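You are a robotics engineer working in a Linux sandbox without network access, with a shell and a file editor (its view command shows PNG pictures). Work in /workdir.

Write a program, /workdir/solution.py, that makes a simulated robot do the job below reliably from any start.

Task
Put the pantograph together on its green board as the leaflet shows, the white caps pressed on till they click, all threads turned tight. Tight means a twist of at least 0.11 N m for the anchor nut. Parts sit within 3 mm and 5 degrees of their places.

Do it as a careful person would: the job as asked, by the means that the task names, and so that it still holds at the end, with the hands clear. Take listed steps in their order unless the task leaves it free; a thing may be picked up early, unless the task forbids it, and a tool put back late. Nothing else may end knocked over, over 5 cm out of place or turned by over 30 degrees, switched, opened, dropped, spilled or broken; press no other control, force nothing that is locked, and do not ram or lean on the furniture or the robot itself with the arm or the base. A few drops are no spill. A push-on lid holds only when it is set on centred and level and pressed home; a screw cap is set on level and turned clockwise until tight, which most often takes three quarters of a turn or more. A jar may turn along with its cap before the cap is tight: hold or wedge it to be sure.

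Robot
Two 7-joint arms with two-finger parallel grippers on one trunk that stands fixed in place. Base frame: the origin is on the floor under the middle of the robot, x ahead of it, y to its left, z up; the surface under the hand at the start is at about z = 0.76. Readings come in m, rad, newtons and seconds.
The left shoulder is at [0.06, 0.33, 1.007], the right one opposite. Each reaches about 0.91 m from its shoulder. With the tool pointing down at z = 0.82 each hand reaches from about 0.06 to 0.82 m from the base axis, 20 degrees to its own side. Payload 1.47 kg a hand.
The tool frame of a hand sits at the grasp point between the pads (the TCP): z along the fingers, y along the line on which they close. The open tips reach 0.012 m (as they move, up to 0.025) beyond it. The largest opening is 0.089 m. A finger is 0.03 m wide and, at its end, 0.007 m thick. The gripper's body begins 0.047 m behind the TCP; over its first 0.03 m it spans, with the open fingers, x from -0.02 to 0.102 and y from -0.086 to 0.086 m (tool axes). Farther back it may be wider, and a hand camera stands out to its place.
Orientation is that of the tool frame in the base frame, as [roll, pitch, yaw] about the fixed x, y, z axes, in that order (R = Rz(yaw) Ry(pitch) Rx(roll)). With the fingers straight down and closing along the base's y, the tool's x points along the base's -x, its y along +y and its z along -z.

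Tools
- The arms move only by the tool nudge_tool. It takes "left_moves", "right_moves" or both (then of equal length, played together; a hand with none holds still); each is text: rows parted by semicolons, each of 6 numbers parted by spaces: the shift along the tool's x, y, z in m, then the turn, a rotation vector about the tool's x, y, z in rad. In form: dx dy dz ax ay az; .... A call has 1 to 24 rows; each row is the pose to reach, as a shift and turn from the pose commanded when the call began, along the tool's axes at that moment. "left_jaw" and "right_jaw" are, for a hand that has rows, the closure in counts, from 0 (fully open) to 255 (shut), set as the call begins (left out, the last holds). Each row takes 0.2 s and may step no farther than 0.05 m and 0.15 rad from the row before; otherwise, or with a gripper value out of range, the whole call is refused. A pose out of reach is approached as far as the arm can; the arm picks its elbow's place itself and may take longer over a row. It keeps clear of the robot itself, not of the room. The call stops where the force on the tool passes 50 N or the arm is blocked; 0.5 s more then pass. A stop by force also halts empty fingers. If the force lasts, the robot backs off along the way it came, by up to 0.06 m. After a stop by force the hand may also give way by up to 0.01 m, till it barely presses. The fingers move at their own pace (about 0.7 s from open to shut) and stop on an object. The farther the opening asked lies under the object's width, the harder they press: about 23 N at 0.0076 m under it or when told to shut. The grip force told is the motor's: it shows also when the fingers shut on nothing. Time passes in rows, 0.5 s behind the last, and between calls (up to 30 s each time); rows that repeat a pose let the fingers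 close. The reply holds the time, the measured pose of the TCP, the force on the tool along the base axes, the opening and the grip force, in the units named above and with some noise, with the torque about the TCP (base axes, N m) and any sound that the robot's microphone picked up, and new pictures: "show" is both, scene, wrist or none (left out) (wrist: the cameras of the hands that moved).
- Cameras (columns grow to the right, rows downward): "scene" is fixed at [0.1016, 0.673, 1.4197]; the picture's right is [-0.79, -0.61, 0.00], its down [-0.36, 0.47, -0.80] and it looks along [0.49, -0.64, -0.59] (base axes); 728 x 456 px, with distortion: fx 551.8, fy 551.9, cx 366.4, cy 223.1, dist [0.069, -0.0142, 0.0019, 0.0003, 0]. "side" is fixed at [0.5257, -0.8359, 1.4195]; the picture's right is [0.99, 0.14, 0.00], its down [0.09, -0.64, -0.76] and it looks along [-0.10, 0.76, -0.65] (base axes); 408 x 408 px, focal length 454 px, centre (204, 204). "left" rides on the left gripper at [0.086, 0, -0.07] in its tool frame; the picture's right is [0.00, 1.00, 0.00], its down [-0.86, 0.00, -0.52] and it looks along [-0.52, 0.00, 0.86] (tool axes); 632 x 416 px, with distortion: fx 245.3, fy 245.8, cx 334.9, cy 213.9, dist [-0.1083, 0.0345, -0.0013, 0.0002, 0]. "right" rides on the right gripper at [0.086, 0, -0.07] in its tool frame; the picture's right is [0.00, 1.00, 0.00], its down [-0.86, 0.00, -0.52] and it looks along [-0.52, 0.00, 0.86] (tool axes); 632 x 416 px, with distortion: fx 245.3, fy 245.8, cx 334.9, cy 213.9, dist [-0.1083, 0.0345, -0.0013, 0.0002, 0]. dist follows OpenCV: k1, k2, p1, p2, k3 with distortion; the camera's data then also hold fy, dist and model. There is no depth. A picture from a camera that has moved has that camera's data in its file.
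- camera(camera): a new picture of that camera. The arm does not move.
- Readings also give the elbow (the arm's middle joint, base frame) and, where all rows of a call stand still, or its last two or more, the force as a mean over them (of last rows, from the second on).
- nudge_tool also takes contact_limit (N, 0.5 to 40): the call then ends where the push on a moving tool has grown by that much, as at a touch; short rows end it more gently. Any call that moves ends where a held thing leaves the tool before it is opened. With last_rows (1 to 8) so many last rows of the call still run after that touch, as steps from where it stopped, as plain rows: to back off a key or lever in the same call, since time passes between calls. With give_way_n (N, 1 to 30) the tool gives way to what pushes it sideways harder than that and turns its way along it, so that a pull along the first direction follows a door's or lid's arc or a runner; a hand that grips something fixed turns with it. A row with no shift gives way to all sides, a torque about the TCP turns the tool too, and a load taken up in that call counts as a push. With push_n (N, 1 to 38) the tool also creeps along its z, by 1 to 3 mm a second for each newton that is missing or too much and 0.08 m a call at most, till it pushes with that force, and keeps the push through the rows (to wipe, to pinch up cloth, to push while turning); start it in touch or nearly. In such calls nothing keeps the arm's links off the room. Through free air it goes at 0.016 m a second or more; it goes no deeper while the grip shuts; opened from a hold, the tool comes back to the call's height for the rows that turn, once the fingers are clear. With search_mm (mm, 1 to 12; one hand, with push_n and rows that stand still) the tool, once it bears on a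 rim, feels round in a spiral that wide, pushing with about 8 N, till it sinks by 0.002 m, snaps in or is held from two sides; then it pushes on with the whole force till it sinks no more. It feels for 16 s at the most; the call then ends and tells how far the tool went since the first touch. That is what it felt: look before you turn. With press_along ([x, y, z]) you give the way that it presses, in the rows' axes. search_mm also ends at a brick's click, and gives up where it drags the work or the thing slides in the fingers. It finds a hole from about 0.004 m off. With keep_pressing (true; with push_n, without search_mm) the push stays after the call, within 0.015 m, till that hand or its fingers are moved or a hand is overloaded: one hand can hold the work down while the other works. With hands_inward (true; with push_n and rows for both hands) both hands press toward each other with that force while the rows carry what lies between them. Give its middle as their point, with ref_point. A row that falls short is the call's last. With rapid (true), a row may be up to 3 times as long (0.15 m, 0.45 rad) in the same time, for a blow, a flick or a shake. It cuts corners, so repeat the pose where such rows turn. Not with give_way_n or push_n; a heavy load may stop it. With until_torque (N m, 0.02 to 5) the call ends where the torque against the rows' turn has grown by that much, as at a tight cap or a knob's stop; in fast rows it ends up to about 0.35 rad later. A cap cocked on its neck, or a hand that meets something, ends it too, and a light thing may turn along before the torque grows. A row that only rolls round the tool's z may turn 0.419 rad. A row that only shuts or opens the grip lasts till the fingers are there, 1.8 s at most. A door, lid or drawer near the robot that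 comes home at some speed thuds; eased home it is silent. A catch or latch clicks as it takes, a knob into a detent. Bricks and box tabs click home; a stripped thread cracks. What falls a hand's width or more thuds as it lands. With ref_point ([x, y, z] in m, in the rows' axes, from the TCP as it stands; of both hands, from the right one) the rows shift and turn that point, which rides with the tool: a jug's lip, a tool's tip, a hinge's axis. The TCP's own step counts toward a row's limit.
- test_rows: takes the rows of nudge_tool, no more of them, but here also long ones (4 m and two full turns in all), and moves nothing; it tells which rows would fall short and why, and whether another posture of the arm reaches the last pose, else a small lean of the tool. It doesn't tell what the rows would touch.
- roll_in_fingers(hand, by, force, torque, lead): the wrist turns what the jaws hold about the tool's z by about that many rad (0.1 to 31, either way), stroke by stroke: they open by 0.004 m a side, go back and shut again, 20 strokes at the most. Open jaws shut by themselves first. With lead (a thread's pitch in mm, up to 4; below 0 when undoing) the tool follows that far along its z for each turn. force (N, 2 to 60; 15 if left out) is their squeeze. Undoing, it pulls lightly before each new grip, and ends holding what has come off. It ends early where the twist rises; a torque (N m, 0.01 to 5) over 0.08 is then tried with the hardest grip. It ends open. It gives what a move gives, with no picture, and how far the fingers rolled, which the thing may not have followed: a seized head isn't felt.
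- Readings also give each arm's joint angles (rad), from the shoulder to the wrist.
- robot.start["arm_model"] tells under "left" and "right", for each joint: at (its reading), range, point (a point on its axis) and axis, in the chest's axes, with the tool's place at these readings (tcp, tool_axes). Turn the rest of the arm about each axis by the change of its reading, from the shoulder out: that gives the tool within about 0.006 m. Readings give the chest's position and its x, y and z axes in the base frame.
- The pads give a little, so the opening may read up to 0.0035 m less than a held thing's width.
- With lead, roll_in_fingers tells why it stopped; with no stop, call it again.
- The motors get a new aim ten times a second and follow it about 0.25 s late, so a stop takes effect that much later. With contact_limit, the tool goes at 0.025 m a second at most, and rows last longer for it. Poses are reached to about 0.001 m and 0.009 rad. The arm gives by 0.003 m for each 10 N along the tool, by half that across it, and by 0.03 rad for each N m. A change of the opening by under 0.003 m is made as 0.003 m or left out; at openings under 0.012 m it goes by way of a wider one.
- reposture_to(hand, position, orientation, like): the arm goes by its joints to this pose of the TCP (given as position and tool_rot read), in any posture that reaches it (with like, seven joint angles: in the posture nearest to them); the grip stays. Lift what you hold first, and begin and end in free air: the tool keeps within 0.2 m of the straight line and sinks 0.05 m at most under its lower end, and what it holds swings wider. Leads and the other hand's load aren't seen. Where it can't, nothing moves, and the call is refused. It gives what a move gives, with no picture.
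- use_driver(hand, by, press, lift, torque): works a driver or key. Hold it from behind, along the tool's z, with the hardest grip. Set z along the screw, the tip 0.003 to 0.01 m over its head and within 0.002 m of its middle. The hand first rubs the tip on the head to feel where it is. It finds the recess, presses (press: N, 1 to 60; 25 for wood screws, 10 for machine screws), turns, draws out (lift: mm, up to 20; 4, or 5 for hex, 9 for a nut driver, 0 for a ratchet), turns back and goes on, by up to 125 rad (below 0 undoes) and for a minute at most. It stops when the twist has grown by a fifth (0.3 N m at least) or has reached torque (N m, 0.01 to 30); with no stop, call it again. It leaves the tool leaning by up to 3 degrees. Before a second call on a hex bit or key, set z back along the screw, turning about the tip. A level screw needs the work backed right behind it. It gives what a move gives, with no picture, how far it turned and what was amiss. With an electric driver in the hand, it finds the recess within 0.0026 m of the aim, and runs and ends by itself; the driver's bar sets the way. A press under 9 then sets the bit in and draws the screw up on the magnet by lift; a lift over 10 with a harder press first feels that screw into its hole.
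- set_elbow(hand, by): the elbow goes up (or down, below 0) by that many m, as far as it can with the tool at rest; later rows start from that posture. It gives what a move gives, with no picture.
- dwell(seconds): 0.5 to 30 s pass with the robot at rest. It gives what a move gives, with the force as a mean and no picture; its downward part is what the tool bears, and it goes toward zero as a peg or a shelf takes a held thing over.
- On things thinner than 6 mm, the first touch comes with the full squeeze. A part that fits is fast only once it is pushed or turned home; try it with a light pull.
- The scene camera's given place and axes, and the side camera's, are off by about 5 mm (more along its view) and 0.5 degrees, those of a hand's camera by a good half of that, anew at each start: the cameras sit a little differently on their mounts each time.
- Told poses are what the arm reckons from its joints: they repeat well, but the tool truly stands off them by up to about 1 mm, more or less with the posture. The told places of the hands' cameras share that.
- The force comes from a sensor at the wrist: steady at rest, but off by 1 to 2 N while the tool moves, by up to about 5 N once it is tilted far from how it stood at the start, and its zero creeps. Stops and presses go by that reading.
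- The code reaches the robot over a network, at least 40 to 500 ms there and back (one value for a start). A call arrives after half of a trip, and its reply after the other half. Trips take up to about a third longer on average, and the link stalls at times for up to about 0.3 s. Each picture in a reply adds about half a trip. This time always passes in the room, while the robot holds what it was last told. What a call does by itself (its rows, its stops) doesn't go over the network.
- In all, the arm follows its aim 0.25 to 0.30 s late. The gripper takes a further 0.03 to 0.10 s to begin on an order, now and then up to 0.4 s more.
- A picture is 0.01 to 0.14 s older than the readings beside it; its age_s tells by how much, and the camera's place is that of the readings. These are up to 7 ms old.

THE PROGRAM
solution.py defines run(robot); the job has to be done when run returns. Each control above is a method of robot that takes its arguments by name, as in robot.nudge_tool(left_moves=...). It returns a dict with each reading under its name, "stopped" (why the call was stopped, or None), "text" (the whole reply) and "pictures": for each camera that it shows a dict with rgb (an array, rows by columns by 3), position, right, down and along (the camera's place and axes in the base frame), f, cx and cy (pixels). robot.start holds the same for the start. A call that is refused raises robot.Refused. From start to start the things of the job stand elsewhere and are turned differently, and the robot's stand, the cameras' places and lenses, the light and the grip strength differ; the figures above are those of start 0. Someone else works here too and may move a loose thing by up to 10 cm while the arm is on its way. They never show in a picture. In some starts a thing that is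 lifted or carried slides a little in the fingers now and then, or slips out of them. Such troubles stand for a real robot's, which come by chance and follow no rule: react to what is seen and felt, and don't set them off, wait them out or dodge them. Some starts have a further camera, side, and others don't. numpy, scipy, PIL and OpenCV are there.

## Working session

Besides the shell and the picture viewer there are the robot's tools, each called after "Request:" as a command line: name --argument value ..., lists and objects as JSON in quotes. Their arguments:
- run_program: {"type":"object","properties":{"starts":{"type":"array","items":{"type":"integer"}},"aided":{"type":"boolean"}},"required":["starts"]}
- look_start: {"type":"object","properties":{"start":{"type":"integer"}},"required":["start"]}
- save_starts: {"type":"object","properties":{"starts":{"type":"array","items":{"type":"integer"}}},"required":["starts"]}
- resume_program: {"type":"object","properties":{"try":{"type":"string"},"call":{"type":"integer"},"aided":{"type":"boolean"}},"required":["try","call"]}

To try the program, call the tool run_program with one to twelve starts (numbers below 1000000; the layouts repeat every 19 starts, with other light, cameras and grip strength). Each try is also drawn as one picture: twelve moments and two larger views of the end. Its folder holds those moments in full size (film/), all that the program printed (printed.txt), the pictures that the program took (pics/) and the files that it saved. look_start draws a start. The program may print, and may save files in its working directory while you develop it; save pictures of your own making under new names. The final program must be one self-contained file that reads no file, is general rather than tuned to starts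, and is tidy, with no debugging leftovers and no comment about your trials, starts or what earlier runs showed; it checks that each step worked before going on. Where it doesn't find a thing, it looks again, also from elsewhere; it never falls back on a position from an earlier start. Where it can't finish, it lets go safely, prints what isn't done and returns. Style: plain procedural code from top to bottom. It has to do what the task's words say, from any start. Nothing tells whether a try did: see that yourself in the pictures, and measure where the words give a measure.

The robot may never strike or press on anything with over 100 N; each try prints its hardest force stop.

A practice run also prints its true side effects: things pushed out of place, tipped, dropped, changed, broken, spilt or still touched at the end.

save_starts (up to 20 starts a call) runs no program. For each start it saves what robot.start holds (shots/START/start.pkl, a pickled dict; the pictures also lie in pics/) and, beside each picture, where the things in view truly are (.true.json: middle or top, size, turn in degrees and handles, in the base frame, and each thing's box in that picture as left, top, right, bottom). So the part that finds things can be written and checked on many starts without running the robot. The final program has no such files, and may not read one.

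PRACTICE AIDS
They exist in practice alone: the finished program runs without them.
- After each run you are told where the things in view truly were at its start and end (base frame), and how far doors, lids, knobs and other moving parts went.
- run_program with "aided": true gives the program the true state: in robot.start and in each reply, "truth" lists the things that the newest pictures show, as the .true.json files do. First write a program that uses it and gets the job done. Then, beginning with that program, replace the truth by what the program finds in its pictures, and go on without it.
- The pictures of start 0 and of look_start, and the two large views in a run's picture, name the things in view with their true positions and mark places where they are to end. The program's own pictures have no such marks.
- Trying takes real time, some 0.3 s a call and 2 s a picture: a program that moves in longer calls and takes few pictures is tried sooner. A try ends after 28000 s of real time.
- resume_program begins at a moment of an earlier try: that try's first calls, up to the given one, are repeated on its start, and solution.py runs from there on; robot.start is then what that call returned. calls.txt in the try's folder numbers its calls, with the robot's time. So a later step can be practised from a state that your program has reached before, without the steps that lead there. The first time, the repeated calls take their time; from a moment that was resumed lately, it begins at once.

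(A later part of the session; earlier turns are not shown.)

```bash
cd /workdir && cat src/00_head.py src/10_arm.py src/20_camera.py
```

```text
"""Put the pantograph together on its board, in the order of the leaflet.

Each hand first calibrates its camera on the board. Every part is then looked for,
stood upright if need be, carried to its place, fitted by sight and touch, and checked.
Lengths are in metres and angles in radians, in the robot's base frame.
"""
from functools import lru_cache
from itertools import product

import cv2
import numpy as np
from scipy import ndimage
from scipy.spatial.transform import Rotation

MM = 0.001
UP = np.array([0.0, 0.0, 1.0])
HANDS = ("left", "right")
OTHER = {"left": "right", "right": "left"}

# The board, in its own frame: the origin in the middle of its top, x towards the lettering.
BOARD_HALF = np.array([110, 160]) * MM
BOARD_THICK = 12 * MM
MAT_THICK = 6 * MM
TABLE_Z = 0.76
LEVELS = TABLE_Z + np.array([0, MAT_THICK, BOARD_THICK])
SPOTS = {name: np.array([x, y, 0]) * MM for name, (x, y) in {
    "anchor": (-77, 130), "left": (3, 65), "top": (83, 0),
    "right": (3, -65), "tracer": (-77, 0), "boss": (-77, -130)}.items()}
RECESSES = ("left", "top", "right", "tracer")
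RECESS_RADIUS = 11.65 * MM
POST_RADIUS = 11.3 * MM
ANCHOR_HEIGHT = 9.5 * MM
BOSS_HEIGHT = 14.7 * MM
POSTS = {"anchor": [(0, 9 * MM, 11 * MM), (9 * MM, 25 * MM, 2.4 * MM)], "boss": [(0, 14 * MM, 11 * MM)]}

# The leaflet's steps in order: the part, the spots it goes on, and the height of its middle.
STEPS = {"foot left": ("foot", ["left"], 2), "foot top": ("foot", ["top"], 2),
         "foot right": ("foot", ["right"], 2), "foot tracer": ("tracer", ["tracer"], 2),
         "arm 1": ("long", ["anchor", "left", "top"], 11.5), "arm 2": ("short", ["tracer", "right"], 11.5),
         "arm 3": ("long", ["boss", "right", "top"], 16.7), "arm 4": ("short", ["tracer", "left"], 16.7),
         "cap left": ("cap", ["left"], 25.7), "cap top": ("cap", ["top"], 25.7),
         "cap right": ("cap", ["right"], 25.7), "cap tracer": ("cap", ["tracer"], 25.7),
         "nut": ("nut", ["anchor"], 22.5), "holder": ("holder", ["boss"], 27.1), "ring": ("ring", ["boss"], 40.6)}

# The hand, in the tool frame.
CAMERA_AT = np.array([0.086, 0.0, -0.07])
CAMERA_AXES = np.array([[0, 1, 0], [-0.85599, 0, -0.51699], [-0.51699, 0, 0.85599]])
FULL_OPENING = 0.0888

STATE = {}
note = keep = lambda *a: None  #D


class Setback(Exception):
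    """A step did not go as planned; the text says how."""


class Shortfall(Setback):
    """A hand did not get to a pose."""


def attempt(action, *arguments):
    """What an action returns, or None if it meets with a setback."""
    try:
        return action(*arguments)
    except STATE["setbacks"] as setback:
        print(setback)
        return None


# ---------------------------------------------------------------- geometry

def dot(a, b):
    return np.einsum("...k,...k->...", a, b)


def cross(a, b):
    return np.stack([a[..., i] * b[..., j] - a[..., j] * b[..., i] for i, j in ((1, 2), (2, 0), (0, 1))], -1)


def length(vectors):
    return np.sqrt(dot(vectors, vectors))


def unit(vectors):
    return vectors / (length(vectors)[..., None] + 1e-12)


def turn(vector):
    return cv2.Rodrigues(np.asarray(vector, float))[0]


def turn_of(matrix):
    return Rotation.from_matrix(matrix).as_rotvec()


def nearest_turn(matrix):
    u, _, vt = np.linalg.svd(matrix)
    return u @ vt


def swing(a, b):
    """The shortest rotation vector that takes the direction a to b."""
    axis = cross(a, b)
    return unit(axis) * np.arctan2(length(axis), a @ b)


def flat(angle):
    return np.stack([np.cos(angle), np.sin(angle), np.zeros_like(angle, float)], -1)


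def bearing(vector):
    return np.arctan2(vector[..., 1], vector[..., 0])


def wrap(angle):
    return (angle + np.pi) % (2 * np.pi) - np.pi


def tool_axes(heading, lean=0.0):
    """Fingers down, camera side towards the heading; a lean swings the fingers that way."""
    return turn(UP * heading) @ turn([0, -lean, 0]) @ np.diag([1.0, -1.0, -1.0])


def compose(outer, inner):
    """A pose is a place and a matrix of axes. This is the inner pose, carried by the outer one."""
    return outer[0] + outer[1] @ inner[0], outer[1] @ inner[1]


def invert(pose):
    return -pose[0] @ pose[1], pose[1].T


def box_corners(box):
    return np.array([[x, y, z] for x in box[0] for y in box[1] for z in box[2]])


def robust_step(rows, wanted, weights, prior_rows, prior_wanted, scale):
    """Reweighted least squares; also returns which equations are met."""
    step = np.zeros(rows.shape[1])
    for _ in range(4):
        trust = weights ** 2 / (1 + ((wanted - rows @ step) * weights / scale) ** 2)
        normal = (rows.T * trust) @ rows + prior_rows.T @ prior_rows
        step = np.linalg.solve(normal, (rows.T * trust) @ wanted + prior_rows.T @ prior_wanted)
    return step, np.abs(wanted - rows @ step) * weights < 2 * scale


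# ---------------------------------------------------------------- the arms

def read_arm(start, hand):
    """An arm's joints and tool in the base frame."""
    model = start["arm_model"][hand]
    chest = np.array(start["chest position"], float)
    axes = np.array(start["chest axes"], float)
    return {"at": np.array(model["at"]), "range": np.array(model["range"]),
            "points": np.array(model["point"]) @ axes + chest,
            "axes": unit(np.array(model["axis"]) @ axes),
            "tcp": np.array(model["tcp"]) @ axes + chest,
            "tool": nearest_turn((np.array(model["tool_axes"]) @ axes).T)}


def forward(hand, joints):
    """The tool's pose, and a point and the axis of each joint."""
    arm = STATE["arm"][hand]
    rotation, shift, points, axes = np.eye(3), np.zeros(3), [], []
    for point, axis, angle in zip(arm["points"], arm["axes"], joints - arm["at"]):
        points.append(rotation @ point + shift)
        axes.append(rotation @ axis)
        step = turn(axes[-1] * angle)
        rotation, shift = step @ rotation, step @ (shift - points[-1]) + points[-1]
    return rotation @ arm["tcp"] + shift, rotation @ arm["tool"], np.array(points), np.array(axes)


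def inverse(hand, place, axes, joints):
    """Joint angles near the given ones for a pose, and by how much it is missed."""
    for _ in range(25):
        tcp, tool, points, spins = forward(hand, joints)
        miss = np.r_[place - tcp, 0.3 * cv2.Rodrigues(axes @ tool.T)[0].ravel()]
        if length(miss) < 2e-4:
            break
        jacobian = np.r_[cross(spins, tcp - points).T, 0.3 * spins.T]
        step = jacobian.T @ np.linalg.solve(jacobian @ jacobian.T + 2e-4 * np.eye(6), miss)
        joints = joints + step * min(1.0, 0.5 / np.abs(step).max())
    return joints, length(miss)


def shoulder(hand):
    return STATE["arm"][hand]["points"][0]


def outward(hand, place):
    return bearing(place - shoulder(hand))


def elbow_up(hand, place, axes):
    """The joint angles for a pose with the elbow up, and by how much the pose is missed."""
    heading, side = outward(hand, place - 0.25 * axes[:, 2]), STATE["arm"][hand]["axes"][0][2]
    seed = np.array([side * heading, 0.4, 0, 1.6, 0, 1.1, -side * wrap(bearing(axes[:, 0]) - heading)])
    joints, miss = inverse(hand, place, axes, seed)
    return np.r_[joints[:6], wrap(joints[6])], miss


def strain(hand, place, axes):
    """How near the arm is at a pose to an end stop, a straight elbow or a straight wrist: 0 at ease, 1 too near."""
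    (joints, miss), (low, high) = elbow_up(hand, place, axes), STATE["arm"][hand]["range"].T
    room = min((joints - low).min() - 0.12, (high - joints).min() - 0.12,
               joints[3] - 0.62, joints[5] - 0.2, 2.5 - abs(joints[6]))
    return np.clip(1 - room / 0.2, 0, 1) if miss < MM else 1


def reading(hand, name):
    return np.array(STATE["reply"][f"{hand}_{name}"], float)


def tool_pose(hand):
    return reading(hand, "position"), Rotation.from_euler("xyz", reading(hand, "tool_rot")).as_matrix()


def opening(hand):
    return float(reading(hand, "grip_width"))


def closed_on(hand, width):
    """Whether the fingers stand as they do on a thing of this width, with their pads giving a little."""
    return abs(opening(hand) - width + MM) < 3.5 * MM


def jaw_counts(width):
    widths = [0.0, 0.0076, 0.016, 0.0229, 0.0328, 0.0441, 0.0668, FULL_OPENING]
    return int(round(np.interp(width, widths, [255, 230, 210, 190, 160, 128, 64, 0])))


def tip_reach(width):
    """How far the fingertips stand beyond the TCP; they move on an arc."""
    return np.sqrt(0.055 ** 2 - (0.03547 - (FULL_OPENING - width) / 2) ** 2) - 0.03004


def forget_aim(hand, count=1):
    STATE["aim"][hand] = (*tool_pose(hand), count)


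def send(hand, poses, width=None, **options):
    """One call through a list of poses. The commanded pose, which the rows start from,
    is not told, so it is kept as a running mean of where the tool lands when it is free."""
    start, frame, count = STATE["aim"][hand]
    rows = [np.r_[(place - start) @ frame, turn_of(frame.T @ axes)] for place, axes in poses]
    options[f"{hand}_moves"] = "; ".join(" ".join(f"{v:.5f}" for v in row) for row in rows)
    if width is not None:
        options[f"{hand}_jaw"] = jaw_counts(width)
    reply = STATE["reply"] = STATE["robot"].nudge_tool(**options)
    heard = str(reply.get("heard"))
    STATE["clicked"] = (STATE["clicked"] or "snap" in heard or "click" in heard) and "pop" not in heard
    (place, axes), (landed, landed_axes) = poses[-1], tool_pose(hand)
    off, twist = landed - place, turn_of(landed_axes @ axes.T)
    free = length(reading(hand, "wrist_force") - STATE["tare"][hand]) < 2.5
    if "push_n" in options or count == 0:
        forget_aim(hand, int(free and length(rows[-1][:3]) > 0.02))
    elif reply["stopped"]:
        forget_aim(hand)
    elif (length(off) > 12 * MM or length(twist) > 0.08) and (free or "contact_limit" not in options):
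        forget_aim(hand)
        raise Shortfall(f"the {hand} hand fell short of a pose")
    else:
        moved, turned = free and length(rows[-1][:3]) > 3 * MM, free and length(rows[-1][3:]) > 0.03
        gain = 1 / (count + 1)
        STATE["aim"][hand] = (place + off * gain * moved, turn(twist * gain * turned) @ axes,
                              min(count + moved, 7))
    if STATE["held"] and ("held thing" in (reply["stopped"] or "") or not closed_on(hand, STATE["held"]["width"])):
        STATE["held"] = None
        raise Setback(f"a part slipped out of the {hand} hand")
    if reply["stopped"] and "contact_limit" not in options:
        raise Setback(f"the {hand} hand was stopped: {reply['stopped']}")
    return reply


def path_to(hand, place, axes, step=0.04):
    """Poses on a straight line; the wrist rolls the way that keeps off its end stop."""
    start, frame, _ = STATE["aim"][hand]
    tip = swing(frame[:, 2], axes[:, 2])
    roll = turn_of((turn(tip) @ frame).T @ axes)[2]

    def between(share):
        return start + (place - start) * share, turn(tip * share) @ frame @ turn(UP * roll * share)

    if length(place - start) > 0.03 or abs(roll) > 0.2:
        joints = reading(hand, "joint angles")
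        for share in np.linspace(0.2, 1, 5):
            joints = inverse(hand, *between(share), joints)[0]
        _, tool, _, spins = forward(hand, joints)
        roll += (wrap(joints[6]) - joints[6]) * np.sign(spins[6] @ tool[:, 2])
    count = int(max(length(place - start) / step, np.hypot(length(tip), roll) / 0.14)) + 1
    return [between((k + 1) / count) for k in range(count)]


def follow(hand, poses, width=None, rest=0, **options):
    """Go through any number of poses and rest for so many rows at the last. A picture, if asked for, is taken there."""
    poses = poses + poses[-1:] * rest
    while True:
        batch, poses = poses[:22], poses[22:]
        reply = send(hand, batch, width, **{k: v for k, v in options.items() if k != "show" or not poses})
        if reply["stopped"] or not poses:
            return reply


def move(hand, place, axes=None, step=0.04, **options):
    """A straight move that must not meet anything, unless it is given a contact limit."""
    axes = STATE["aim"][hand][1] if axes is None else axes
    return follow(hand, path_to(hand, place, axes, step), **options)


def rise(hand, by, **options):
    return move(hand, STATE["aim"][hand][0] + UP * by, step=0.008, **options)


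def feel_down(hand, place, axes, force, step=2 * MM, above=UP):
    """Go straight down on a place until the tool is there or is pushed back. Tells whether it was."""
    heights = np.arange(0, max((STATE["aim"][hand][0] - place) @ above, step) - step / 2, step)[::-1]
    poses = [(place + above * height, axes) for height in heights]
    return bool(follow(hand, poses, rest=2, contact_limit=force)["stopped"])


def hold_still(hand, rows=2, width=None, **options):
    return send(hand, [STATE["aim"][hand][:2]] * rows, width, **options)


def tare(hand):
    """Take the force of a hand at rest in free air as its zero."""
    STATE["tare"][hand] = reading(hand, "wrist_force")


# ---------------------------------------------------------------- pictures

def finger_boxes(width):
    """Boxes round the fingers and their links, in the tool frame."""
    half, tip = width / 2, tip_reach(width)
    right = [((-0.015, 0.015), (half, half + 0.007), (tip - 0.04, tip)),
             ((-0.009, 0.009), (half, half + 0.012), (tip - 0.04, tip - 0.004)),
             ((-0.017, 0.017), (half - 0.002, half + 0.022), (tip - 0.065, tip - 0.033)),
             ((-0.017, 0.017), (0.012, half * 0.6 + 0.06), (-0.08, tip - 0.05))]
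    return right + [(x, (-y[1], -y[0]), z) for x, y, z in right]


def make_view(picture, hand=None, width=FULL_OPENING):
    """A picture with its camera; for a hand's camera also the tool's pose and the fingers' mask."""
    rgb = picture["rgb"].astype(np.float32)
    view = {"hand": hand, "rgb": cv2.GaussianBlur(rgb, (0, 0), 0.7),
            "focal": np.array([picture["f"], picture.get("fy", picture["f"])]),
            "centre": np.array([picture["cx"], picture["cy"]]),
            "dist": np.array(picture.get("dist", np.zeros(5)), float),
            "told": (np.array(picture["position"], float),
                     nearest_turn(np.array([picture[k] for k in ("right", "down", "along")], float))),
            "width": width}
    view["place"], view["axes"] = view["told"]
    view["clear"] = np.ones(rgb.shape[:2], np.uint8)
    if hand:
        view["tool_axes"] = view["axes"].T @ CAMERA_AXES
        view["tool"] = view["place"] - view["tool_axes"] @ CAMERA_AT
        apply_mount(view)
    return view


def apply_mount(view):
    """Correct a hand's camera by the measured error of its mount."""
    mount, (place, axes) = STATE["mount"][view["hand"]], view["told"]
    view["place"], view["axes"] = place + mount[:3] @ axes, turn(-mount[3:]) @ axes
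    view["clear"] = np.ones_like(view["clear"])
    for box in finger_boxes(view["width"]) + [((-0.03, 0.037), (-0.06, 0.06), (-0.075, -0.047))]:
        corners = box_corners(box)
        edges = np.linspace(corners[:, None], corners[None], 5).reshape(-1, 3)
        pixels, ahead = project(view, view["tool"] + edges @ view["tool_axes"].T)
        cv2.fillConvexPoly(view["clear"], cv2.convexHull(pixels[ahead].round().astype(np.int32)), 0)
    view["clear"] = cv2.erode(view["clear"], np.ones((3, 3), np.uint8))


def project(view, points):
    """Pixels of points, and which of the points lie in the lens's field."""
    local = (points - view["place"]) @ view["axes"].T
    depth = np.maximum(local[..., 2], 1e-3)
    x, y = np.clip(local[..., 0] / depth, -3, 3), np.clip(local[..., 1] / depth, -3, 3)
    k1, k2, p1, p2, k3 = view["dist"]
    r2 = x * x + y * y
    gain = 1 + r2 * (k1 + r2 * (k2 + r2 * k3))
    pixels = np.stack([x * gain + 2 * p1 * x * y + p2 * (r2 + 2 * x * x),
                       y * gain + 2 * p2 * x * y + p1 * (r2 + 2 * y * y)], -1)
    return pixels * view["focal"] + view["centre"], (local[..., 2] > 0.01) & (r2 < 4)


def sample(image, pixels, method=cv2.INTER_LINEAR):
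    """The image's values at any array of pixels; zero outside."""
    count = pixels.size // 2
    grid = np.zeros((-(-max(count, 1) // 1024) * 1024, 2), np.float32)
    grid[:count] = pixels.reshape(-1, 2)
    values = cv2.remap(image, grid.reshape(-1, 1024, 2), None, method)
    return values.reshape(-1, *image.shape[2:])[:count].reshape(*pixels.shape[:-1], *image.shape[2:])


def seen_at(view, image, points):
    """The image's values at points of the room, and which points the camera has in sight."""
    pixels, ahead = project(view, points)
    return sample(image, pixels), ahead & (sample(view["clear"], pixels, cv2.INTER_NEAREST) > 0)


def plane_grid(middle, half, z, cell):
    xs, ys = (np.arange(m - h, m + h, cell) for m, h in zip(middle[:2], np.broadcast_to(half, 2)))
    return np.stack([*np.meshgrid(xs, ys, indexing="ij"), np.full((len(xs), len(ys)), z)], -1)


def across_contour(view, points, tangents, outwards, reach):
    """Search lines across a contour, in half-pixel steps. Returns their pixels, the direction
    in the room that they follow, the size of a pixel there, and which lines are in sight."""
    normals = unit(cross(tangents, points - view["place"]))
    normals *= np.where(dot(normals, outwards) < 0, -1, 1)[..., None]
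    pixels, ahead = project(view, points)
    step = project(view, points + normals * 0.1 * MM)[0] - pixels
    size = 0.1 * MM / (length(step) + 1e-9)
    lines = pixels[..., None, :] + unit(step)[..., None, :] * np.arange(-reach, reach + 0.1, 0.5)[:, None]
    middle = 2 * reach
    clear = sample(view["clear"], lines[..., [middle - 4, middle, middle + 4], :], cv2.INTER_NEAREST)
    return lines, normals, size, ahead & clear.all(-1)


def peak(scores):
    """Where each row of scores is highest, in pixels from its middle, and how high."""
    index = scores[..., 1:-1].argmax(-1)[..., None] + 1
    before, top, after = (np.take_along_axis(scores, index + k, -1)[..., 0] for k in (-1, 0, 1))
    fine = np.clip(0.5 * (before - after) / np.minimum(before - 2 * top + after, -1e-6), -1, 1)
    return (index[..., 0] + fine - (scores.shape[-1] - 1) / 2) / 2, top


def find_edges(view, contour, reach):
    """Match a contour to the picture. Each of its points names the colour step it shows, from
    inside to outside. Returns points, normals, offsets along them, pixel sizes and which count."""
    points, tangents, outwards, colours = contour
    lines, normals, size, in_sight = across_contour(view, points, tangents, outwards, reach + 1)
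    values = np.einsum("nkc,nc->nk", sample(view["rgb"], lines, cv2.INTER_CUBIC), colours)
    offset, strength = peak(values[:, 2:] - values[:, :-2])
    keep = in_sight & (size < 1.6 * MM)
    found = (strength > 3) & (np.abs(offset) < reach)
    return points[keep], normals[keep], (offset * size)[keep], size[keep], found[keep]


def circle_contour(centre, radius, colour, count=28):
    out = flat(np.linspace(0, 2 * np.pi, count, endpoint=False))
    return centre + radius * out, cross(UP, out), out, np.tile(colour, (count, 1))


def line_contour(a, b, out, colour, count):
    points = np.linspace(a, b, count)
    return points, *(np.tile(v, (count, 1)) for v in (unit(b - a), out, colour))


def join(contours):
    return tuple(np.concatenate(column) for column in zip(*contours))


def only(contour, keep):
    return tuple(column[keep] for column in contour)


def placed(contour, origin, axes):
    points, tangents, outwards, colours = contour
    return origin + points @ axes.T, tangents @ axes.T, outwards @ axes.T, colours


def last_view(hand):
    return make_view(STATE["reply"]["pictures"][hand], hand, opening(hand))


def look(hand):
    """Come to rest and take a picture with this hand's camera."""
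    hold_still(hand, 3, show="wrist")
    return last_view(hand)
```

```bash
cd /workdir && cat src/70_plan.py src/80_handle.py src/90_run.py
```

```text
# ---------------------------------------------------------------- choosing a grip

SLACK = 9 * MM
HOVER = 0.04
SPINS = np.array([turn(UP * angle) for angle in np.arange(24) * np.pi / 12])
HALF_TURN = SPINS[[0, 12]]
ASIDE = np.array([0, -5, 5, -9.5, 9.5]) * MM
# How far above its seat the fingers may have to leave a part, which then drops in.
DROP = {"holder": 8 * MM, "ring": 3 * MM}


def on_edge(kind, pose):
    return kind in ARM_HALF and abs(pose[1][2, 1]) > abs(pose[1][2, 2])


def lies_askew(part):
    """Whether an arm is on its edge, or a small part not upright. The holder can't stand at all."""
    kind, pose = part["kind"], part["pose"]
    return on_edge(kind, pose) if kind in ARM_HALF else kind == "holder" or tilt_of(pose) > 0.01


def grip_frames(kind, pose):
    """The frames of a part along whose y the fingers can close."""
    if kind in ARM_HALF:
        x = pose[1][:, 0]
        return turn(UP * bearing(x)) @ turn([0, -np.arcsin(x[2]), 0]) @ HALF_TURN
    return turn(UP * bearing(pose[1][:, 2])) @ turn([0, tilt_of(pose), 0]) @ SPINS


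@lru_cache
def holds(kind, width):
    """The ways to hold a part, as its pose in the tool frame, the firmest first."""
    is_arm = kind in ARM_HALF
    half = ARM_HALF[kind][2 - (width < 0.01)] if is_arm else SHAPES[kind][0][1]
    reach = ARM_HALF[kind][0] if is_arm else 0
    ways = []
    for lean, aside, depth, along in product(np.radians(np.arange(-180, 180, 5)), ASIDE,
                                             np.array([5.5, 4.5, 3, 2, 1, 0, -1]) * MM,
                                             np.array([0, -30, 30, -55, 55, -80, 80]) * MM):
        if abs(along) > 0.75 * reach or (is_arm and (aside or abs(lean) > 0.7)):
            continue
        # Towards its ends an arm lies on cleats, which the fingers must stay above.
        if abs(along) > 0.3 * reach and depth + 0.015 * abs(np.sin(lean)) > half:
            continue
        axes, middle = tool_axes(0, lean).T, np.array([aside, 0, tip_reach(width) - depth])
        line = middle + np.linspace(-half, half, 20)[:, None] * axes[:, 2]
        covered = np.mean((np.abs(line[:, 0]) < 0.0145) & (line[:, 2] < tip_reach(width) - 0.5 * MM))
        if covered >= 0.4:
            cost = 1.2 * (1 - covered) + 10 * abs(aside) + 5 * abs(along) + 25 * (5.5 * MM - depth)
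            ways.append((cost, (middle - along * axes[:, 0], axes)))
    return sorted(ways, key=lambda way: way[0])


def grips(part, manner):
    """The width at which a part is gripped, and the holds. The nut must be held "straight" to be turned.
    A lying part can also be taken by its "faces", above any pin that sticks out of them."""
    kind = part["kind"]
    if manner == "faces":
        (_, half, radius), pin = SHAPES[kind][0], SHAPES[kind][1:, 2].max(initial=-4 * MM)
        overs = np.arange(pin + MM, radius - 3 * MM, 2 * MM)
        return 2 * half, [(50 * (over - pin) + 10 * abs(aside),
                           (np.array([aside, 0, tip_reach(2 * half) + over]), turn([side * np.pi / 2, 0, 0])))
                          for over, aside, side in product(overs, ASIDE, (1, -1))]
    width = 2 * (ARM_HALF[kind][1 + on_edge(kind, part["pose"])] if kind in ARM_HALF else SHAPES[kind][0][2])
    return width, [(cost, hold) for cost, hold in holds(kind, width)
                   if manner != "straight" or (hold[0][0] == 0 and hold[1][2, 2] < -0.9999)]


def is_shunned(hand, places, axes):
    """Which of these tool poses are like one where this hand has been hindered before."""
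    shunned = np.zeros(len(places), bool)
    for who, place, frame in STATE["shunned"]:
        shunned |= (who == hand) & (length((places - place)[:, :2]) < 0.02) & ((axes * frame).sum((1, 2)) > 2.85)
    return shunned


def best_stance(hand, choices, hold, width, maps, bound):
    """Of several poses of a part, the one where the hand holds it most at ease and with the most room.
    Returns its cost, the part's pose and the tool's, or None if there is none under the bound."""
    origins, frames, costs, drop = choices
    axes = frames @ hold[1].T
    places = origins - axes @ hold[0]
    lean = np.arccos(np.clip(-axes[:, 2, 2], -1, 1))
    stretch = length(places + UP * HOVER - 0.25 * axes[:, :, 2] - shoulder(hand))
    roll = wrap(bearing(cross(axes[:, :, 1], -UP)) - outward(hand, places))
    costs = (costs + 1.2 * lean ** 2 + 0.5 * np.abs(axes[:, 2, 1]) + 0.03 * roll ** 2
             + 8 * np.maximum(stretch - 0.69, 0) + is_shunned(hand, places, axes))
    apart = length((places - parking(OTHER[hand]))[:, :2])
    keep = np.flatnonzero((lean < 1.06) & (stretch < 0.735) & (apart > 0.24) & (costs < bound))
    fingers, body = hand_points(width, width + SLACK)
    # The fingers do without their margin only where nothing else will do.
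    needed = lift_needed(maps[:4], places[keep], axes[keep], fingers) + 0.7 * MM
    lift = np.maximum(np.where(needed[1] > drop, needed[0], needed[1]), 0)
    costs = costs[keep] + 50 * lift + [0, 1.5, 0.3, 0.1] @ (needed > lift)
    keep, lift, costs = keep[lift <= drop], lift[lift <= drop], costs[lift <= drop]
    places, axes = places[keep] + UP * lift[:, None], axes[keep]
    costs += [99, 0, 2, 0.4] @ (lift_needed(maps[1:], places, axes, body) > [[-2 * MM], [0], [-5 * MM], [-10 * MM]])
    best = None
    for index in np.argsort(costs)[:8]:
        if costs[index] < bound and (high := strain(hand, places[index] + UP * 0.05, axes[index])) < 1:
            worst = max(high, strain(hand, places[index], axes[index]))
            if worst < 1 and costs[index] + 0.5 * worst < bound:
                bound = costs[index] + 0.5 * worst
                best = bound, (origins[keep[index]], frames[keep[index]]), (places[index], axes[index])
    return best


def plan_carry(part, starts, ends, hands, bound, manner=None):
    """The best way for one of these hands to take a part from one of the starts to one of the ends, or None."""
    (width, ways), maps, best = grips(part, manner), relief(without=part), None
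    for (cost, hold), hand in product(ways, hands):
        tilts = [-(choices[1][:, 2] @ hold[1][2]).min() for choices in (starts, ends)]
        if min(tilts) < 0.48 or cost + 1.2 * sum(np.arccos(np.minimum(tilts, 1)) ** 2) > bound:
            continue
        start = best_stance(hand, starts, hold, width, maps, bound - cost)
        end = start and best_stance(hand, ends, hold, width, maps, bound - cost - start[0])
        if end:
            bound = cost + start[0] + end[0]
            best = {"hand": hand, "part": part, "hold": hold, "width": width, "start": start[1], "end": end[1],
                    "end tool": end[2], "drop": compose(end[2], hold)[0][2] - end[1][0][2], "cost": bound}
    return best


def choices_of(poses, drop=0.0):
    """Entries of an origin, a frame and a cost as three arrays, and how far over them the part may be let go."""
    return *map(np.array, zip(*poses)), drop


def as_it_lies(part):
    return choices_of((part["pose"][0], frame, 0) for frame in grip_frames(part["kind"], part["pose"]))


def on_its_seat(step):
    kind, (origin, frame) = STEPS[step][0], seat(step)
    return choices_of(((origin, way, 0) for way in (frame @ HALF_TURN if kind in ARM_HALF else SPINS)),
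                      DROP.get(kind, 0.5 * MM))


def manner_for(kind):
    return "straight" if kind == "nut" else None


def plan_fitting(step, part, bound):
    """A way to take a part straight to its seat. One that lies askew is better stood up first, if it can stand."""
    if lies_askew(part) and part["kind"] != "holder":
        return None
    return plan_carry(part, as_it_lies(part), on_its_seat(step), HANDS, bound, manner_for(part["kind"]))


def free_spots(step, part, hands, count):
    """A few poses on the mats and the board with room for this part, near it and in these hands' reach.
    An arm needs only its middle borne."""
    kind, heights = part["kind"], relief(without=part)[0]
    stamp(heights, STEPS[step][0], seat(step))
    grid = plane_grid(STATE["home"], MAP_HALF - 1e-6, 0, CELL)
    for name in RECESSES:
        heights[length((grid - board_point(SPOTS[name]))[..., :2]) < RECESS_RADIUS] += MM
    spots = []
    for level in LEVELS[1:]:
        borne, room = (ndimage.distance_transform_edt(free) * CELL
                       for free in (np.abs(heights - level) < 0.3 * MM, heights < level + 0.3 * MM))
        points = (grid + UP * level)[::2, ::2][borne[::2, ::2] > 5 * MM]
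        for spin in turn(UP * bearing(STATE["board"][1][:, 0])) @ SPINS[:12 if kind in ARM_HALF else 1]:
            if kind in ARM_HALF:
                line = points[:, None] + np.linspace(-1, 1, 21)[:, None] * (ARM_HALF[kind][0] - 0.008) * spin[:, 0]
                clear = np.minimum(room[cells(line)].min(1) - 0.008, borne[cells(line[:, 6:-6])].min(1))
            else:
                clear = borne[cells(points)] - (0.018 if kind == "holder" else SHAPES[kind][0][2])
            costs = 25 * np.maximum(0.024 - clear, 0) + 0.5 * length(points - part["pose"][0]) + 99 * (clear < 4 * MM)
            for hand in hands:
                costs += 6 * np.maximum(np.abs(length((points - shoulder(hand))[:, :2]) - 0.51) - 0.14, 0)
            for _ in range(count if len(points) else 0):
                index = costs.argmin()
                spots.append((costs[index], points[index], spin))
                costs[length(points - points[index]) < 0.035] = np.inf
    return sorted(spots, key=lambda spot: spot[0])[:count]


def nearer_hand(point):
    return min(HANDS, key=lambda hand: length(point - shoulder(hand)))


def put_aside(step, part, hands, tilts, count):
    """Poses in which to leave a part on some free spots, at each of these tilts."""
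    kind, poses = part["kind"], []
    for (cost, point, spin), tilt in product(free_spots(step, part, hands, count), {*tilts, *np.negative(tilts)}):
        if kind in ARM_HALF:
            height = ARM_HALF[kind][1 if tilt else 2]
            poses += [(point + UP * height, frame, cost) for frame in spin @ HALF_TURN @ turn([tilt, 0, 0])]
        else:
            poses += [(point + UP * depth_below(kind, frame[:, 2]), frame, cost + abs(tilt) - min(tilts))
                      for frame in SPINS[::1 + (len(tilts) > 1)] @ turn([0, tilt, 0])]
    return choices_of(poses, 9 * MM)


def stood_up(step, part, hands):
    """A part that is let go a little tilted rights itself, and so does an arm that was on its edge."""
    kind = part["kind"]
    tilts = [0.5 * lies_askew(part)] if kind in ARM_HALF else [0, 0.26] if kind == "nut" else [0, 0.26, 0.44]
    return put_aside(step, part, hands, tilts, 3)


def plan_laying_ready(step, part, hand):
    """A way to leave a part where this hand can go on with it. If it lies askew, that hand will lean far
    over as it takes it, so it must then also have room for that and point the right way."""
    kind, askew = part["kind"], lies_askew(part)
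    rests = put_aside(step, part, {hand, nearer_hand(part["pose"][0])}, [np.pi / 2 * askew], 7)
    goal, manner = on_its_seat("holder" if kind == "holder" else step), manner_for(kind)
    if askew and kind != "holder":
        goal, manner = stood_up(step, part, {hand}), None
    for _ in range(3):
        later = plan_carry(part, (*rests[:3], 0), goal, [hand], 6, manner)
        if not later:
            break
        origin, frame = later["start"]
        ways = frame @ (HALF_TURN if kind in ARM_HALF else SPINS)
        ends = choices_of(((origin, way, later["cost"]) for way in ways), rests[3])
        for first in (None, "faces")[:1 + askew]:
            if plan := plan_carry(part, as_it_lies(part), ends, HANDS, 12, first):
                return plan
        rests[2][length(rests[0] - origin) < 0.02] += 99
    return None


def plan_set_down(step, part):
    """A way to stand a part up or to clear it off this step's seat, or else to lay it ready."""
    kind, plans = part["kind"], []
    if kind != "holder" and (lies_askew(part) or kind != STEPS[step][0]):
        for hand in HANDS:
            ends = stood_up(step, part, {hand, nearer_hand(seat(step)[0]) if kind == "nut" else hand})
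            plans.append(plan_carry(part, as_it_lies(part), ends, [hand], 7))
    if not any(plan and plan["cost"] < 3.5 for plan in plans) and not on_edge(kind, part["pose"]):
        plans += [plan_laying_ready(step, part, hand) for hand in HANDS]
    return min(filter(None, plans), key=lambda plan: plan["cost"], default=None)


# ---------------------------------------------------------------- handling a part

# How far above its seat a part is clear of what it goes on, and how far above it is safely on.
LEAD = {"foot": 9, "tracer": 9, "long": 22, "short": 22, "cap": 12, "nut": 15, "holder": 21, "ring": 19}
ENGAGED = {"foot": 3.2, "tracer": 3.2, "long": 3, "short": 3, "cap": 4, "nut": 7.5, "holder": 3, "ring": 5}
# Where to try in turn until a part goes on: a spiral, longer along the camera's view, where sight is least sure.
NUDGES = [(flat(np.pi + 2.4 * (k - 1))[:2] * np.sqrt(k) * [0.6, 0.4] - [0.3, 0]) * MM for k in range(16)]
NUT_TORQUE = 0.18
NUT_PITCH_MM = 0.8


def tool_of(view):
    return view["tool"], view["tool_axes"]


def centred(kind, grip):
    """The fingers close on a round part from both sides alike."""
    return grip if kind in ARM_HALF else (grip[0] * [1, 0, 1], grip[1])


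def pick(plan):
    """Take a part as planned, after a last look, and note how it sits between the fingers."""
    hand, part, width = plan["hand"], plan["part"], plan["width"]
    kind, pose = part["kind"], part["pose"]
    place, axes = compose(plan["start"], invert(plan["hold"]))
    above = unit(UP - axes[2, 1] * axes[:, 1])
    view = look_from(hand, place + above * HOVER, axes, width + SLACK)
    tare(hand)
    spread = np.array([3 * MM, 3 * MM, 0.3 * MM, 0.002, 0.002, 0.05])
    seen, edges = fit_pose(kind, pose, [view], spread, reaches=(5, 4, 3, 2))
    note('hover', kind, (seen[0] - pose[0]) * 1000, edges)  #D
    if edges < 0.35 or length(seen[0] - pose[0]) > 4 * MM:
        raise Setback(f"a {kind} has moved")
    frame = turn(UP * turn_of(seen[1] @ pose[1].T)[2]) @ plan["start"][1]
    place, axes = compose((seen[0], frame), invert(plan["hold"]))
    if feel_down(hand, place, axes, 5, 5 * MM, above) and tool_pose(hand)[0][2] > place[2] + 1.5 * MM:
        STATE["shunned"].append((hand, place, axes))
        raise Setback(f"something is in the way beside a {kind}")
    hold_still(hand, 6, width=0, show="wrist")
    if not closed_on(hand, width):
        STATE["shunned"].append((hand, place, axes))
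        raise Setback(f"the fingers did not close on a {kind}")
    view = last_view(hand)
    # Between the dark fingers a black foot shows less well than it did from above.
    held, edges = (seen, edges) if kind == "foot" else fit_pose(kind, seen, [view], spread * [1, 1, 0.5, 1, 1, 1])
    grip = centred(kind, compose(invert(tool_of(view)), held))
    note('gripped', kind, (grip[0] - plan["hold"][0]) * 1000, edges, opening(hand) * 1000, reading(hand, "gripper_force"))  #D
    STATE["loose"] = [other for other in STATE["loose"] if other is not part]
    STATE["held"] = {"kind": kind, "width": width, "grip": grip, "taken at": (place, axes)}
    if kind in ARM_HALF:
        STATE["cleats"].append((kind, (pose[0] - UP * 5 * MM, pose[1])))
    rise(hand, HOVER)


def check_grip(view):
    """Follow a part that has slid in the fingers. One camera cannot tell how far off a small part is,
    so that is taken to be unchanged."""
    held = STATE["held"]
    kind, grip = held["kind"], held["grip"]
    pose = compose(tool_of(view), grip)
    if kind in ARM_HALF:
        frame, spread = view["tool_axes"], [3 * MM, MM, 0.5 * MM, 0.005, 0.03, 0.02]
    else:
        ray, side = unit(pose[0] - view["place"]), view["tool_axes"][:, 1]
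        frame, spread = np.c_[cross(side, ray), side, ray], [1.5 * MM, 0.3 * MM, 0.02 * MM, 0.001, 0.02, 0.001]
    pose, edges = fit_pose(kind, pose, [view], spread, frame, (5, 4, 3, 2))
    now = centred(kind, compose(invert(tool_of(view)), pose))
    note('   in hand', (now[0] - grip[0]) * 1000, turn_of(now[1] @ grip[1].T) * 1000, edges)  #D
    if edges > 0.35 and (kind in ARM_HALF or length(now[0] - grip[0]) > MM):
        held["grip"] = now


def release(hand):
    STATE["held"] = None
    hold_still(hand, 4, opening(hand) + SLACK + MM)
    rise(hand, 0.03)


def put_down(hand, place, axes):
    """Lower what is held until it touches, let go, and tell where it was left."""
    travel(hand, place + UP * HOVER, axes, rest=2)
    tare(hand)
    move(hand, place + UP * 0.012, step=6 * MM, contact_limit=5)
    feel_down(hand, place - UP * 2 * MM, axes, 3)
    pose = compose(tool_pose(hand), STATE["held"]["grip"])
    release(hand)
    return pose


def over_seat(step, axes):
    """The tool's pose, with axes near these, that puts the held part on its seat."""
    (origin, frame), grip = seat(step), STATE["held"]["grip"]
    if STEPS[step][0] in ARM_HALF:
        axes = frame * np.sign((frame.T @ axes @ grip[1]).diagonal()) @ grip[1].T
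    else:
        axes = turn(swing(axes @ grip[1][:, 2], UP)) @ axes
    return origin - axes @ grip[0], axes


def refit_board(views, reaches):
    before = STATE["board"]
    share = fit_board(views, reaches)
    note('   board', share, (STATE["board"][0] - before[0]) * 1000, turn_of(STATE["board"][1] @ before[1].T) * 1000)  #D
    if share < 0.45 or length(STATE["board"][0] - before[0]) > 6 * MM:
        STATE["board"] = before
        raise Setback("the board has moved")


def ease_in(hand, goal):
    """Push down lightly, giving way to the sides, for as long as the tool sinks. Tells its height then."""
    before = np.inf
    while goal < (height := tool_pose(hand)[0][2]) < before - 0.7 * MM:
        hold_still(hand, 10, push_n=3.5, give_way_n=1, press_along=list(-tool_pose(hand)[1][2]))
        note('   eased', (tool_pose(hand)[0][2] - goal) * 1000, reading(hand, "wrist_force") - STATE["tare"][hand])  #D
        before = height
    return height


def put_on(step, plan):
    """Bring the held part over its seat by sight, and lower it until it is felt to be on."""
    hand, kind, axes = plan["hand"], STEPS[step][0], plan["end tool"][1]
    lead, engaged = UP * LEAD[kind] * MM, ENGAGED[kind] * MM + plan["drop"]
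    place, axes = over_seat(step, axes)
    first = look_from(hand, place + lead + UP * 0.03, axes)
    refit_board([first], (8, 5, 3, 2))
    check_grip(first)
    for nudge in NUDGES:
        place, axes = over_seat(step, axes)
        move(hand, place + lead + UP * 2 * MM, axes, step=0.01, rest=3, show="wrist")
        tare(hand)
        view = last_view(hand)
        refit_board([first, view], (4, 3, 2))
        check_grip(view)
        place, axes = over_seat(step, axes)
        place = place + nudge @ [cross(axes[:, 1], -UP), axes[:, 1]]
        feel_down(hand, place - UP * 2 * MM, axes, 3)
        note('   touch', (tool_pose(hand)[0] - place) * 1000, reading(hand, "wrist_force") - STATE["tare"][hand])  #D
        if ease_in(hand, place[2] + min(engaged, 2 * MM + plan["drop"])) < place[2] + engaged:
            return
        rise(hand, place[2] + lead[2] + 8 * MM - tool_pose(hand)[0][2])
    raise Setback(f"the {kind} would not go on")


def press(hand, force):
    """Press straight down where the hand is. The arm gives about its shoulder, so the aim swings that way."""
    place, axes = tool_pose(hand)
    reach = unit(place - shoulder(hand))
    above = unit(UP - reach[2] * reach)
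    if not feel_down(hand, place - above * force * 1.1 * MM, axes, force, 1.25 * MM, above):
        move(hand, tool_pose(hand)[0], axes, step=5 * MM, contact_limit=force)
    note('   pressed', force, (tool_pose(hand)[0] - place) * 1000, int(STATE["clicked"]))  #D


def tighten(plan):
    """Turn the nut between the fingers until the twist has twice running risen to the torque."""
    hand, firm = plan["hand"], 0
    place = np.r_[tool_pose(hand)[0][:2], seat("nut")[0][2] + plan["hold"][0][2] + 1.5 * MM]
    for _ in range(9):
        STATE["reply"] = STATE["robot"].roll_in_fingers(hand=hand, by=12, lead=NUT_PITCH_MM, torque=NUT_TORQUE)
        forget_aim(hand)
        stopped = STATE["reply"]["stopped"] or ""
        note('   rolled', stopped or None, [l for l in STATE["reply"]["text"].split("\n") if l.startswith(("fingers", "strokes", "heard"))], (tool_pose(hand)[0] - place) * 1000)  #D
        firm = firm + 1 if "twist" in stopped else 0
        if firm == 2 or "nothing" in stopped:
            break
        # The hand drifts and lags behind the sinking nut, so it is brought back while the fingers are open.
        move(hand, place, step=2 * MM, rest=2, contact_limit=5)
    rise(hand, 0.03)
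    return firm == 2


def fasten(step, plan, middle):
    """Tighten a nut, or press home a cap with the shut fingertips, that is on its pin. Tells whether it is fast."""
    hand, axes = plan["hand"], plan["end tool"][1]
    if STEPS[step][0] == "nut":
        place = middle - axes @ plan["hold"][0]
        travel(hand, place + UP * HOVER, axes, plan["width"] + SLACK, rest=2)
        return not feel_down(hand, place, axes, 5, step=5 * MM) and tighten(plan)
    corner = [-0.012 * np.clip(axes[2, 0] / 0.08, -1, 1), 0, tip_reach(0)]
    place = middle + UP * SHAPES["cap"][0][1] - axes @ corner
    travel(hand, place + UP * 0.012, axes, 0, rest=3)
    if feel_down(hand, place - UP * 4 * MM, axes, 3, step=MM):
        press(hand, 29)
    rise(hand, 0.03)
    # A cap that was home already does not click again.
    return STATE["clicked"] or middle[2] < seat(step)[0][2] + 0.5 * MM


def fit_part(step, plan):
    """Take a part to its seat and fasten it. Tells whether it is fast."""
    hand, kind = plan["hand"], STEPS[step][0]
    pick(plan)
    STATE["clicked"] = False
    put_on(step, plan)
    STATE["held"] = None
    if kind == "nut":
        return tighten(plan)
    if kind == "cap":
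        press(hand, 24)
    release(hand)
    return kind != "cap" or STATE["clicked"]


def look_at_seat(step, hand):
    """The pose of this step's part, if it is on its spot, and whether it is right down on its seat."""
    kind = STEPS[step][0]
    STATE["done"].append(step)
    try:
        views = close_views(seat(step)[0], (-1.0, 0, 1.0), 0.15 if kind in ARM_HALF else 0.11, hand)
        refit_board(views, (5, 3, 2))
    finally:
        STATE["done"].pop()
    origin, frame = seat(step)
    floor = max(LEVELS[2], origin[2] - 8.5 * MM)
    fits = [fit_pose(kind, (origin + UP * lift * MM, frame), views, [2 * MM] * 3 + [0.05] * 3, floor=floor)
            for lift in range(0, 17 if kind == "holder" else 5, 4)]
    pose, edges = max(fits, key=lambda fit: fit[1])
    ends = np.array([[-1, 0, 0], [1, 0, 0]]) * (ARM_HOLES[kind][-1] if kind in ARM_HALF else 0)
    miss = pose[0] + ends @ pose[1].T - origin - ends @ frame.T
    inside = surface(kind)[::9] * 0.6 if kind in ARM_HALF else inner_points(kind)[0][0]
    colour = colour_votes(views, "grey" if kind == "ring" else COLOUR_OF[kind], pose[0] + inside @ pose[1].T).mean()
    note('check', step, miss * 1000, np.degrees(tilt_of(pose)), edges, colour)  #D
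    if edges < 0.3 or colour < 0.45 or length(miss[:, :2]).max() > 2.8 * MM:
        return None, False
    return pose, np.abs(miss[:, 2]).max() < (1.6 if kind in ("foot", "tracer") else 2.4) * MM and tilt_of(pose) < 0.13


def recover():
    """After a setback, put back what is still held, let go of anything else, and get the hand into free air."""
    hand = STATE["working"]
    if STATE["held"]:
        put_down(hand, *STATE["held"]["taken at"])
    elif reading(hand, "gripper_force") > 5:
        release(hand)
    rise(hand, max(0.85 - tool_pose(hand)[0][2], 0))


# ---------------------------------------------------------------- the job

def next_part(step):
    """The part to handle next, looked at from close by: one that lies on this step's seat, or else
    the surest of the kind that it wants."""
    kind, spots, _ = STEPS[step]
    if not any(part["kind"] == kind for part in STATE["loose"]):
        survey()
    line = board_point(np.linspace(SPOTS[spots[0]], SPOTS[spots[-1]], 30))
    parts = [part for part in STATE["loose"] if length((part["pose"][0] - line)[:, :2]).min() < 0.024]
    parts = parts or [part for part in STATE["loose"] if part["kind"] == kind]
    if not parts:
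        raise Setback(f"no {kind} is in sight")
    part = max(parts, key=merit)
    inspect(part)
    return part


def set_down(step, part):
    """Put a part down where and how it lies better for the job."""
    plan = plan_set_down(step, part)
    if not plan:
        STATE["phantoms"].append((part["kind"], part["pose"][0]))
        raise Setback(f"there is no way to take a {part['kind']} as it lies")
    note('SET DOWN', step, plan["hand"], plan["cost"], plan["hold"][0] * 1000, np.degrees(np.arcsin(plan["end tool"][1][2, 0])), plan["end"][0], np.degrees(tilt_of(plan["end"])), plan["drop"] * 1000)  #D
    pick(plan)
    pose = put_down(plan["hand"], *compose(plan["end"], invert(plan["hold"])))
    STATE["loose"].append({"kind": part["kind"], "pose": pose, "score": 9, "laid": True})


def carry_out(step):
    """Do one step of the leaflet, starting afresh after a setback. Tells whether it is done."""
    (kind, spots, _), fitting, fast, upset, in_doubt = STEPS[step], None, False, False, False
    for _ in range(16):
        try:
            if upset:
                recover()
                survey()
            if fitting and in_doubt:
                pose, seated = look_at_seat(step, fitting["hand"])
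                if seated and (fast or kind not in ("cap", "nut")):
                    return True
                if pose and kind in ("cap", "nut"):
                    upset, fast = False, fasten(step, fitting, pose[0])
                    continue
                if pose and spots == ["boss"]:
                    set_down(step, {"kind": kind, "pose": (pose[0], np.eye(3))})
                elif not upset:
                    survey()
            upset = fast = in_doubt = False
            part = next_part(step)
            plan = part["kind"] == kind and plan_fitting(step, part, 6 if part.get("laid") else 4)
            if plan:
                note('PLAN', step, plan["hand"], plan["cost"], plan["hold"][0] * 1000, np.degrees(np.arcsin(plan["end tool"][1][2, 0])), np.degrees(bearing(plan["end tool"][1][:, 0])), plan["drop"] * 1000, STATE["reply"]["time_s"])  #D
                fitting, in_doubt = plan, True
                fast = fit_part(step, plan)
            else:
                set_down(step, part)
        except STATE["setbacks"] as setback:
            print(f"{step}: {setback}")
            upset = in_doubt = True
    return False


def assemble():
    """Do the steps in order for as long as they succeed."""
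    find_board()
    for hand in ("right", "left"):
        calibrate(hand)
    for step in STEPS:
        if not carry_out(step):
            return
        STATE["done"].append(step)


def run(robot):
    begin(robot)
    attempt(assemble)
    attempt(recover)
    if "table" in STATE:
        attempt(park, STATE["working"])
    left = [step for step in STEPS if step not in STATE["done"]]
    print(f"Not done: {', '.join(left)}." if left else "The pantograph is put together.")
```

```bash
cd /workdir && cat miss.py; python3 miss.py 43:95 43:94 43:102 2>&1 | cut -c1-200 | head -80
```

```text
from rl import *
import sys,re
OFF={'foot':9,'tracer':9,'cap':0,'nut':-2.5,'ring':0,'holder':-1,'long':0,'short':0}
def rows(R):
    out=[]
    for n,l in R.marks('^PLAN'):
        step=re.match(r'PLAN (.*?) (left|right) [0-9]',l).group(1); kind=STEPS[step][0]
        T=[m for m,_ in R.marks('^   touch') if m>n]
        C=[m for m,l2 in R.marks('^check '+step) if m>n]
        if not T or not C or T[0]>C[0]: continue
        m=T[0]; R.use(m); v=R.view(m); STATE['board']=R.RAW[m]['board']
        held=R.RAW[m]['held'] or R.RAW[m-1]['held']
        est=compose(tool_of(v),held['grip']); c=est[0]+est[1][:,2]*OFF[kind]*MM
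        t=R.truth(m,kind,c); s=seat(step)[0]+UP*OFF[kind]*MM; ts=R.truth(C[0],kind,s)
        if t is None or ts is None: continue
        y=v['tool_axes'][:,1]; F=np.array([cross(y,-UP),y,UP])
        eh=F@(c-t['centre'])*1000; es=F@(s-ts['centre'])*1000
        out.append((step,kind,v['hand'],eh,es,sum(n<x<C[0] for x in T),np.degrees(bearing(F[0]))))
    return out
if __name__=='__main__':
    A=[]
    for a in sys.argv[1:]:
        r,s=map(int,a.split(':')); x=rows(Run(r,s)); A+=x
        for h in HANDS:
            y=[e for e in x if e[2]==h]
            if y: print(a,h,len(y),'hand',np.mean([e[3] for e in y],0),'seat',np.mean([e[4] for e in y],0),'miss',np.mean([e[4]-e[3] for e in y],0),[e[5] for e in y])
    for k in OFF:
        y=[e for e in A if e[1]==k]
        if y: print(k,len(y),'hand',np.mean([e[3] for e in y],0),np.std([e[3] for e in y],0),'seat',np.mean([e[4] for e in y],0),np.std([e[4] for e in y],0),'miss',np.mean([e[4]-e[3] for e in y],0),np.std([e[4]-e[3] for e in y],0))
43:95 left 5 hand [-0.16  1.39  0.49] seat [-0.34  1.21  0.53] miss [-0.18 -0.18  0.04] [1, 1, 1, 1, 10]
43:95 right 10 hand [ 0.23  0.41 -0.24] seat [ 0.25  0.58 -0.34] miss [ 0.02  0.18 -0.1 ] [2, 1, 1, 1, 5, 2, 2, 7, 1, 1]
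43:94 left 5 hand [0.22 0.53 0.63] seat [-0.11  0.05  0.48] miss [-0.34 -0.48 -0.15] [1, 1, 1, 3, 1]
43:94 right 10 hand [-0.46  0.71 -0.45] seat [-0.03  1.17 -0.35] miss [0.43 0.46 0.1 ] [1, 1, 1, 1, 2, 1, 1, 1, 5, 1]
43:102 left 3 hand [-0.47  0.77  0.7 ] seat [-0.63  0.76  0.24] miss [-0.15 -0.01 -0.46] [1, 1, 1]
43:102 right 12 hand [-0.74  0.61 -0.36] seat [-0.33  0.43 -0.18] miss [ 0.41 -0.18  0.18] [1, 1, 1, 1, 1, 1, 1, 1, 5, 1, 1, 1]
foot 9 hand [ 0.16  0.58 -0.45] [0.45 0.17 0.4 ] seat [ 0.09  0.66 -0.22] [0.55 0.47 0.15] miss [-0.06  0.08  0.23] [0.44 0.51 0.3 ]
tracer 3 hand [-1.23  0.07  0.01] [1.22 0.51 0.17] seat [-0.32  0.31 -0.17] [0.97 0.3  0.1 ] miss [ 0.91  0.24 -0.18] [0.25 0.25 0.12]
cap 12 hand [-0.67  0.73 -0.4 ] [0.62 0.36 0.52] seat [-0.02  1.07 -0.51] [0.79 0.56 0.41] miss [ 0.66  0.34 -0.11] [0.65 0.64 0.5 ]
nut 3 hand [-0.16  1.1  -0.32] [0.67 0.22 0.24] seat [0.53 1.47 0.21] [0.38 0.43 0.34] miss [0.69 0.37 0.52] [1.   0.33 0.42]
ring 3 hand [ 0.34  0.54 -0.51] [0.63 0.45 0.07] seat [-0.63  0.39 -0.54] [0.31 0.39 0.25] miss [-0.97 -0.16 -0.03] [0.45 0.43 0.3 ]
holder 3 hand [-0.03  0.19  0.29] [0.64 0.62 0.21] seat [-0.25 -0.45  0.17] [0.42 0.24 0.2 ] miss [-0.22 -0.64 -0.12] [0.83 0.38 0.13]
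long 6 hand [-0.15  0.85  0.76] [0.83 0.5  0.17] seat [-0.3   0.67  0.09] [0.43 0.6  0.32] miss [-0.15 -0.18 -0.66] [0.75 0.46 0.35]
short 6 hand [-0.24  0.94  0.39] [1.03 0.68 0.31] seat [-0.47  0.55  0.88] [0.55 0.46 0.25] miss [-0.23 -0.39  0.48] [0.79 0.46 0.35]
```

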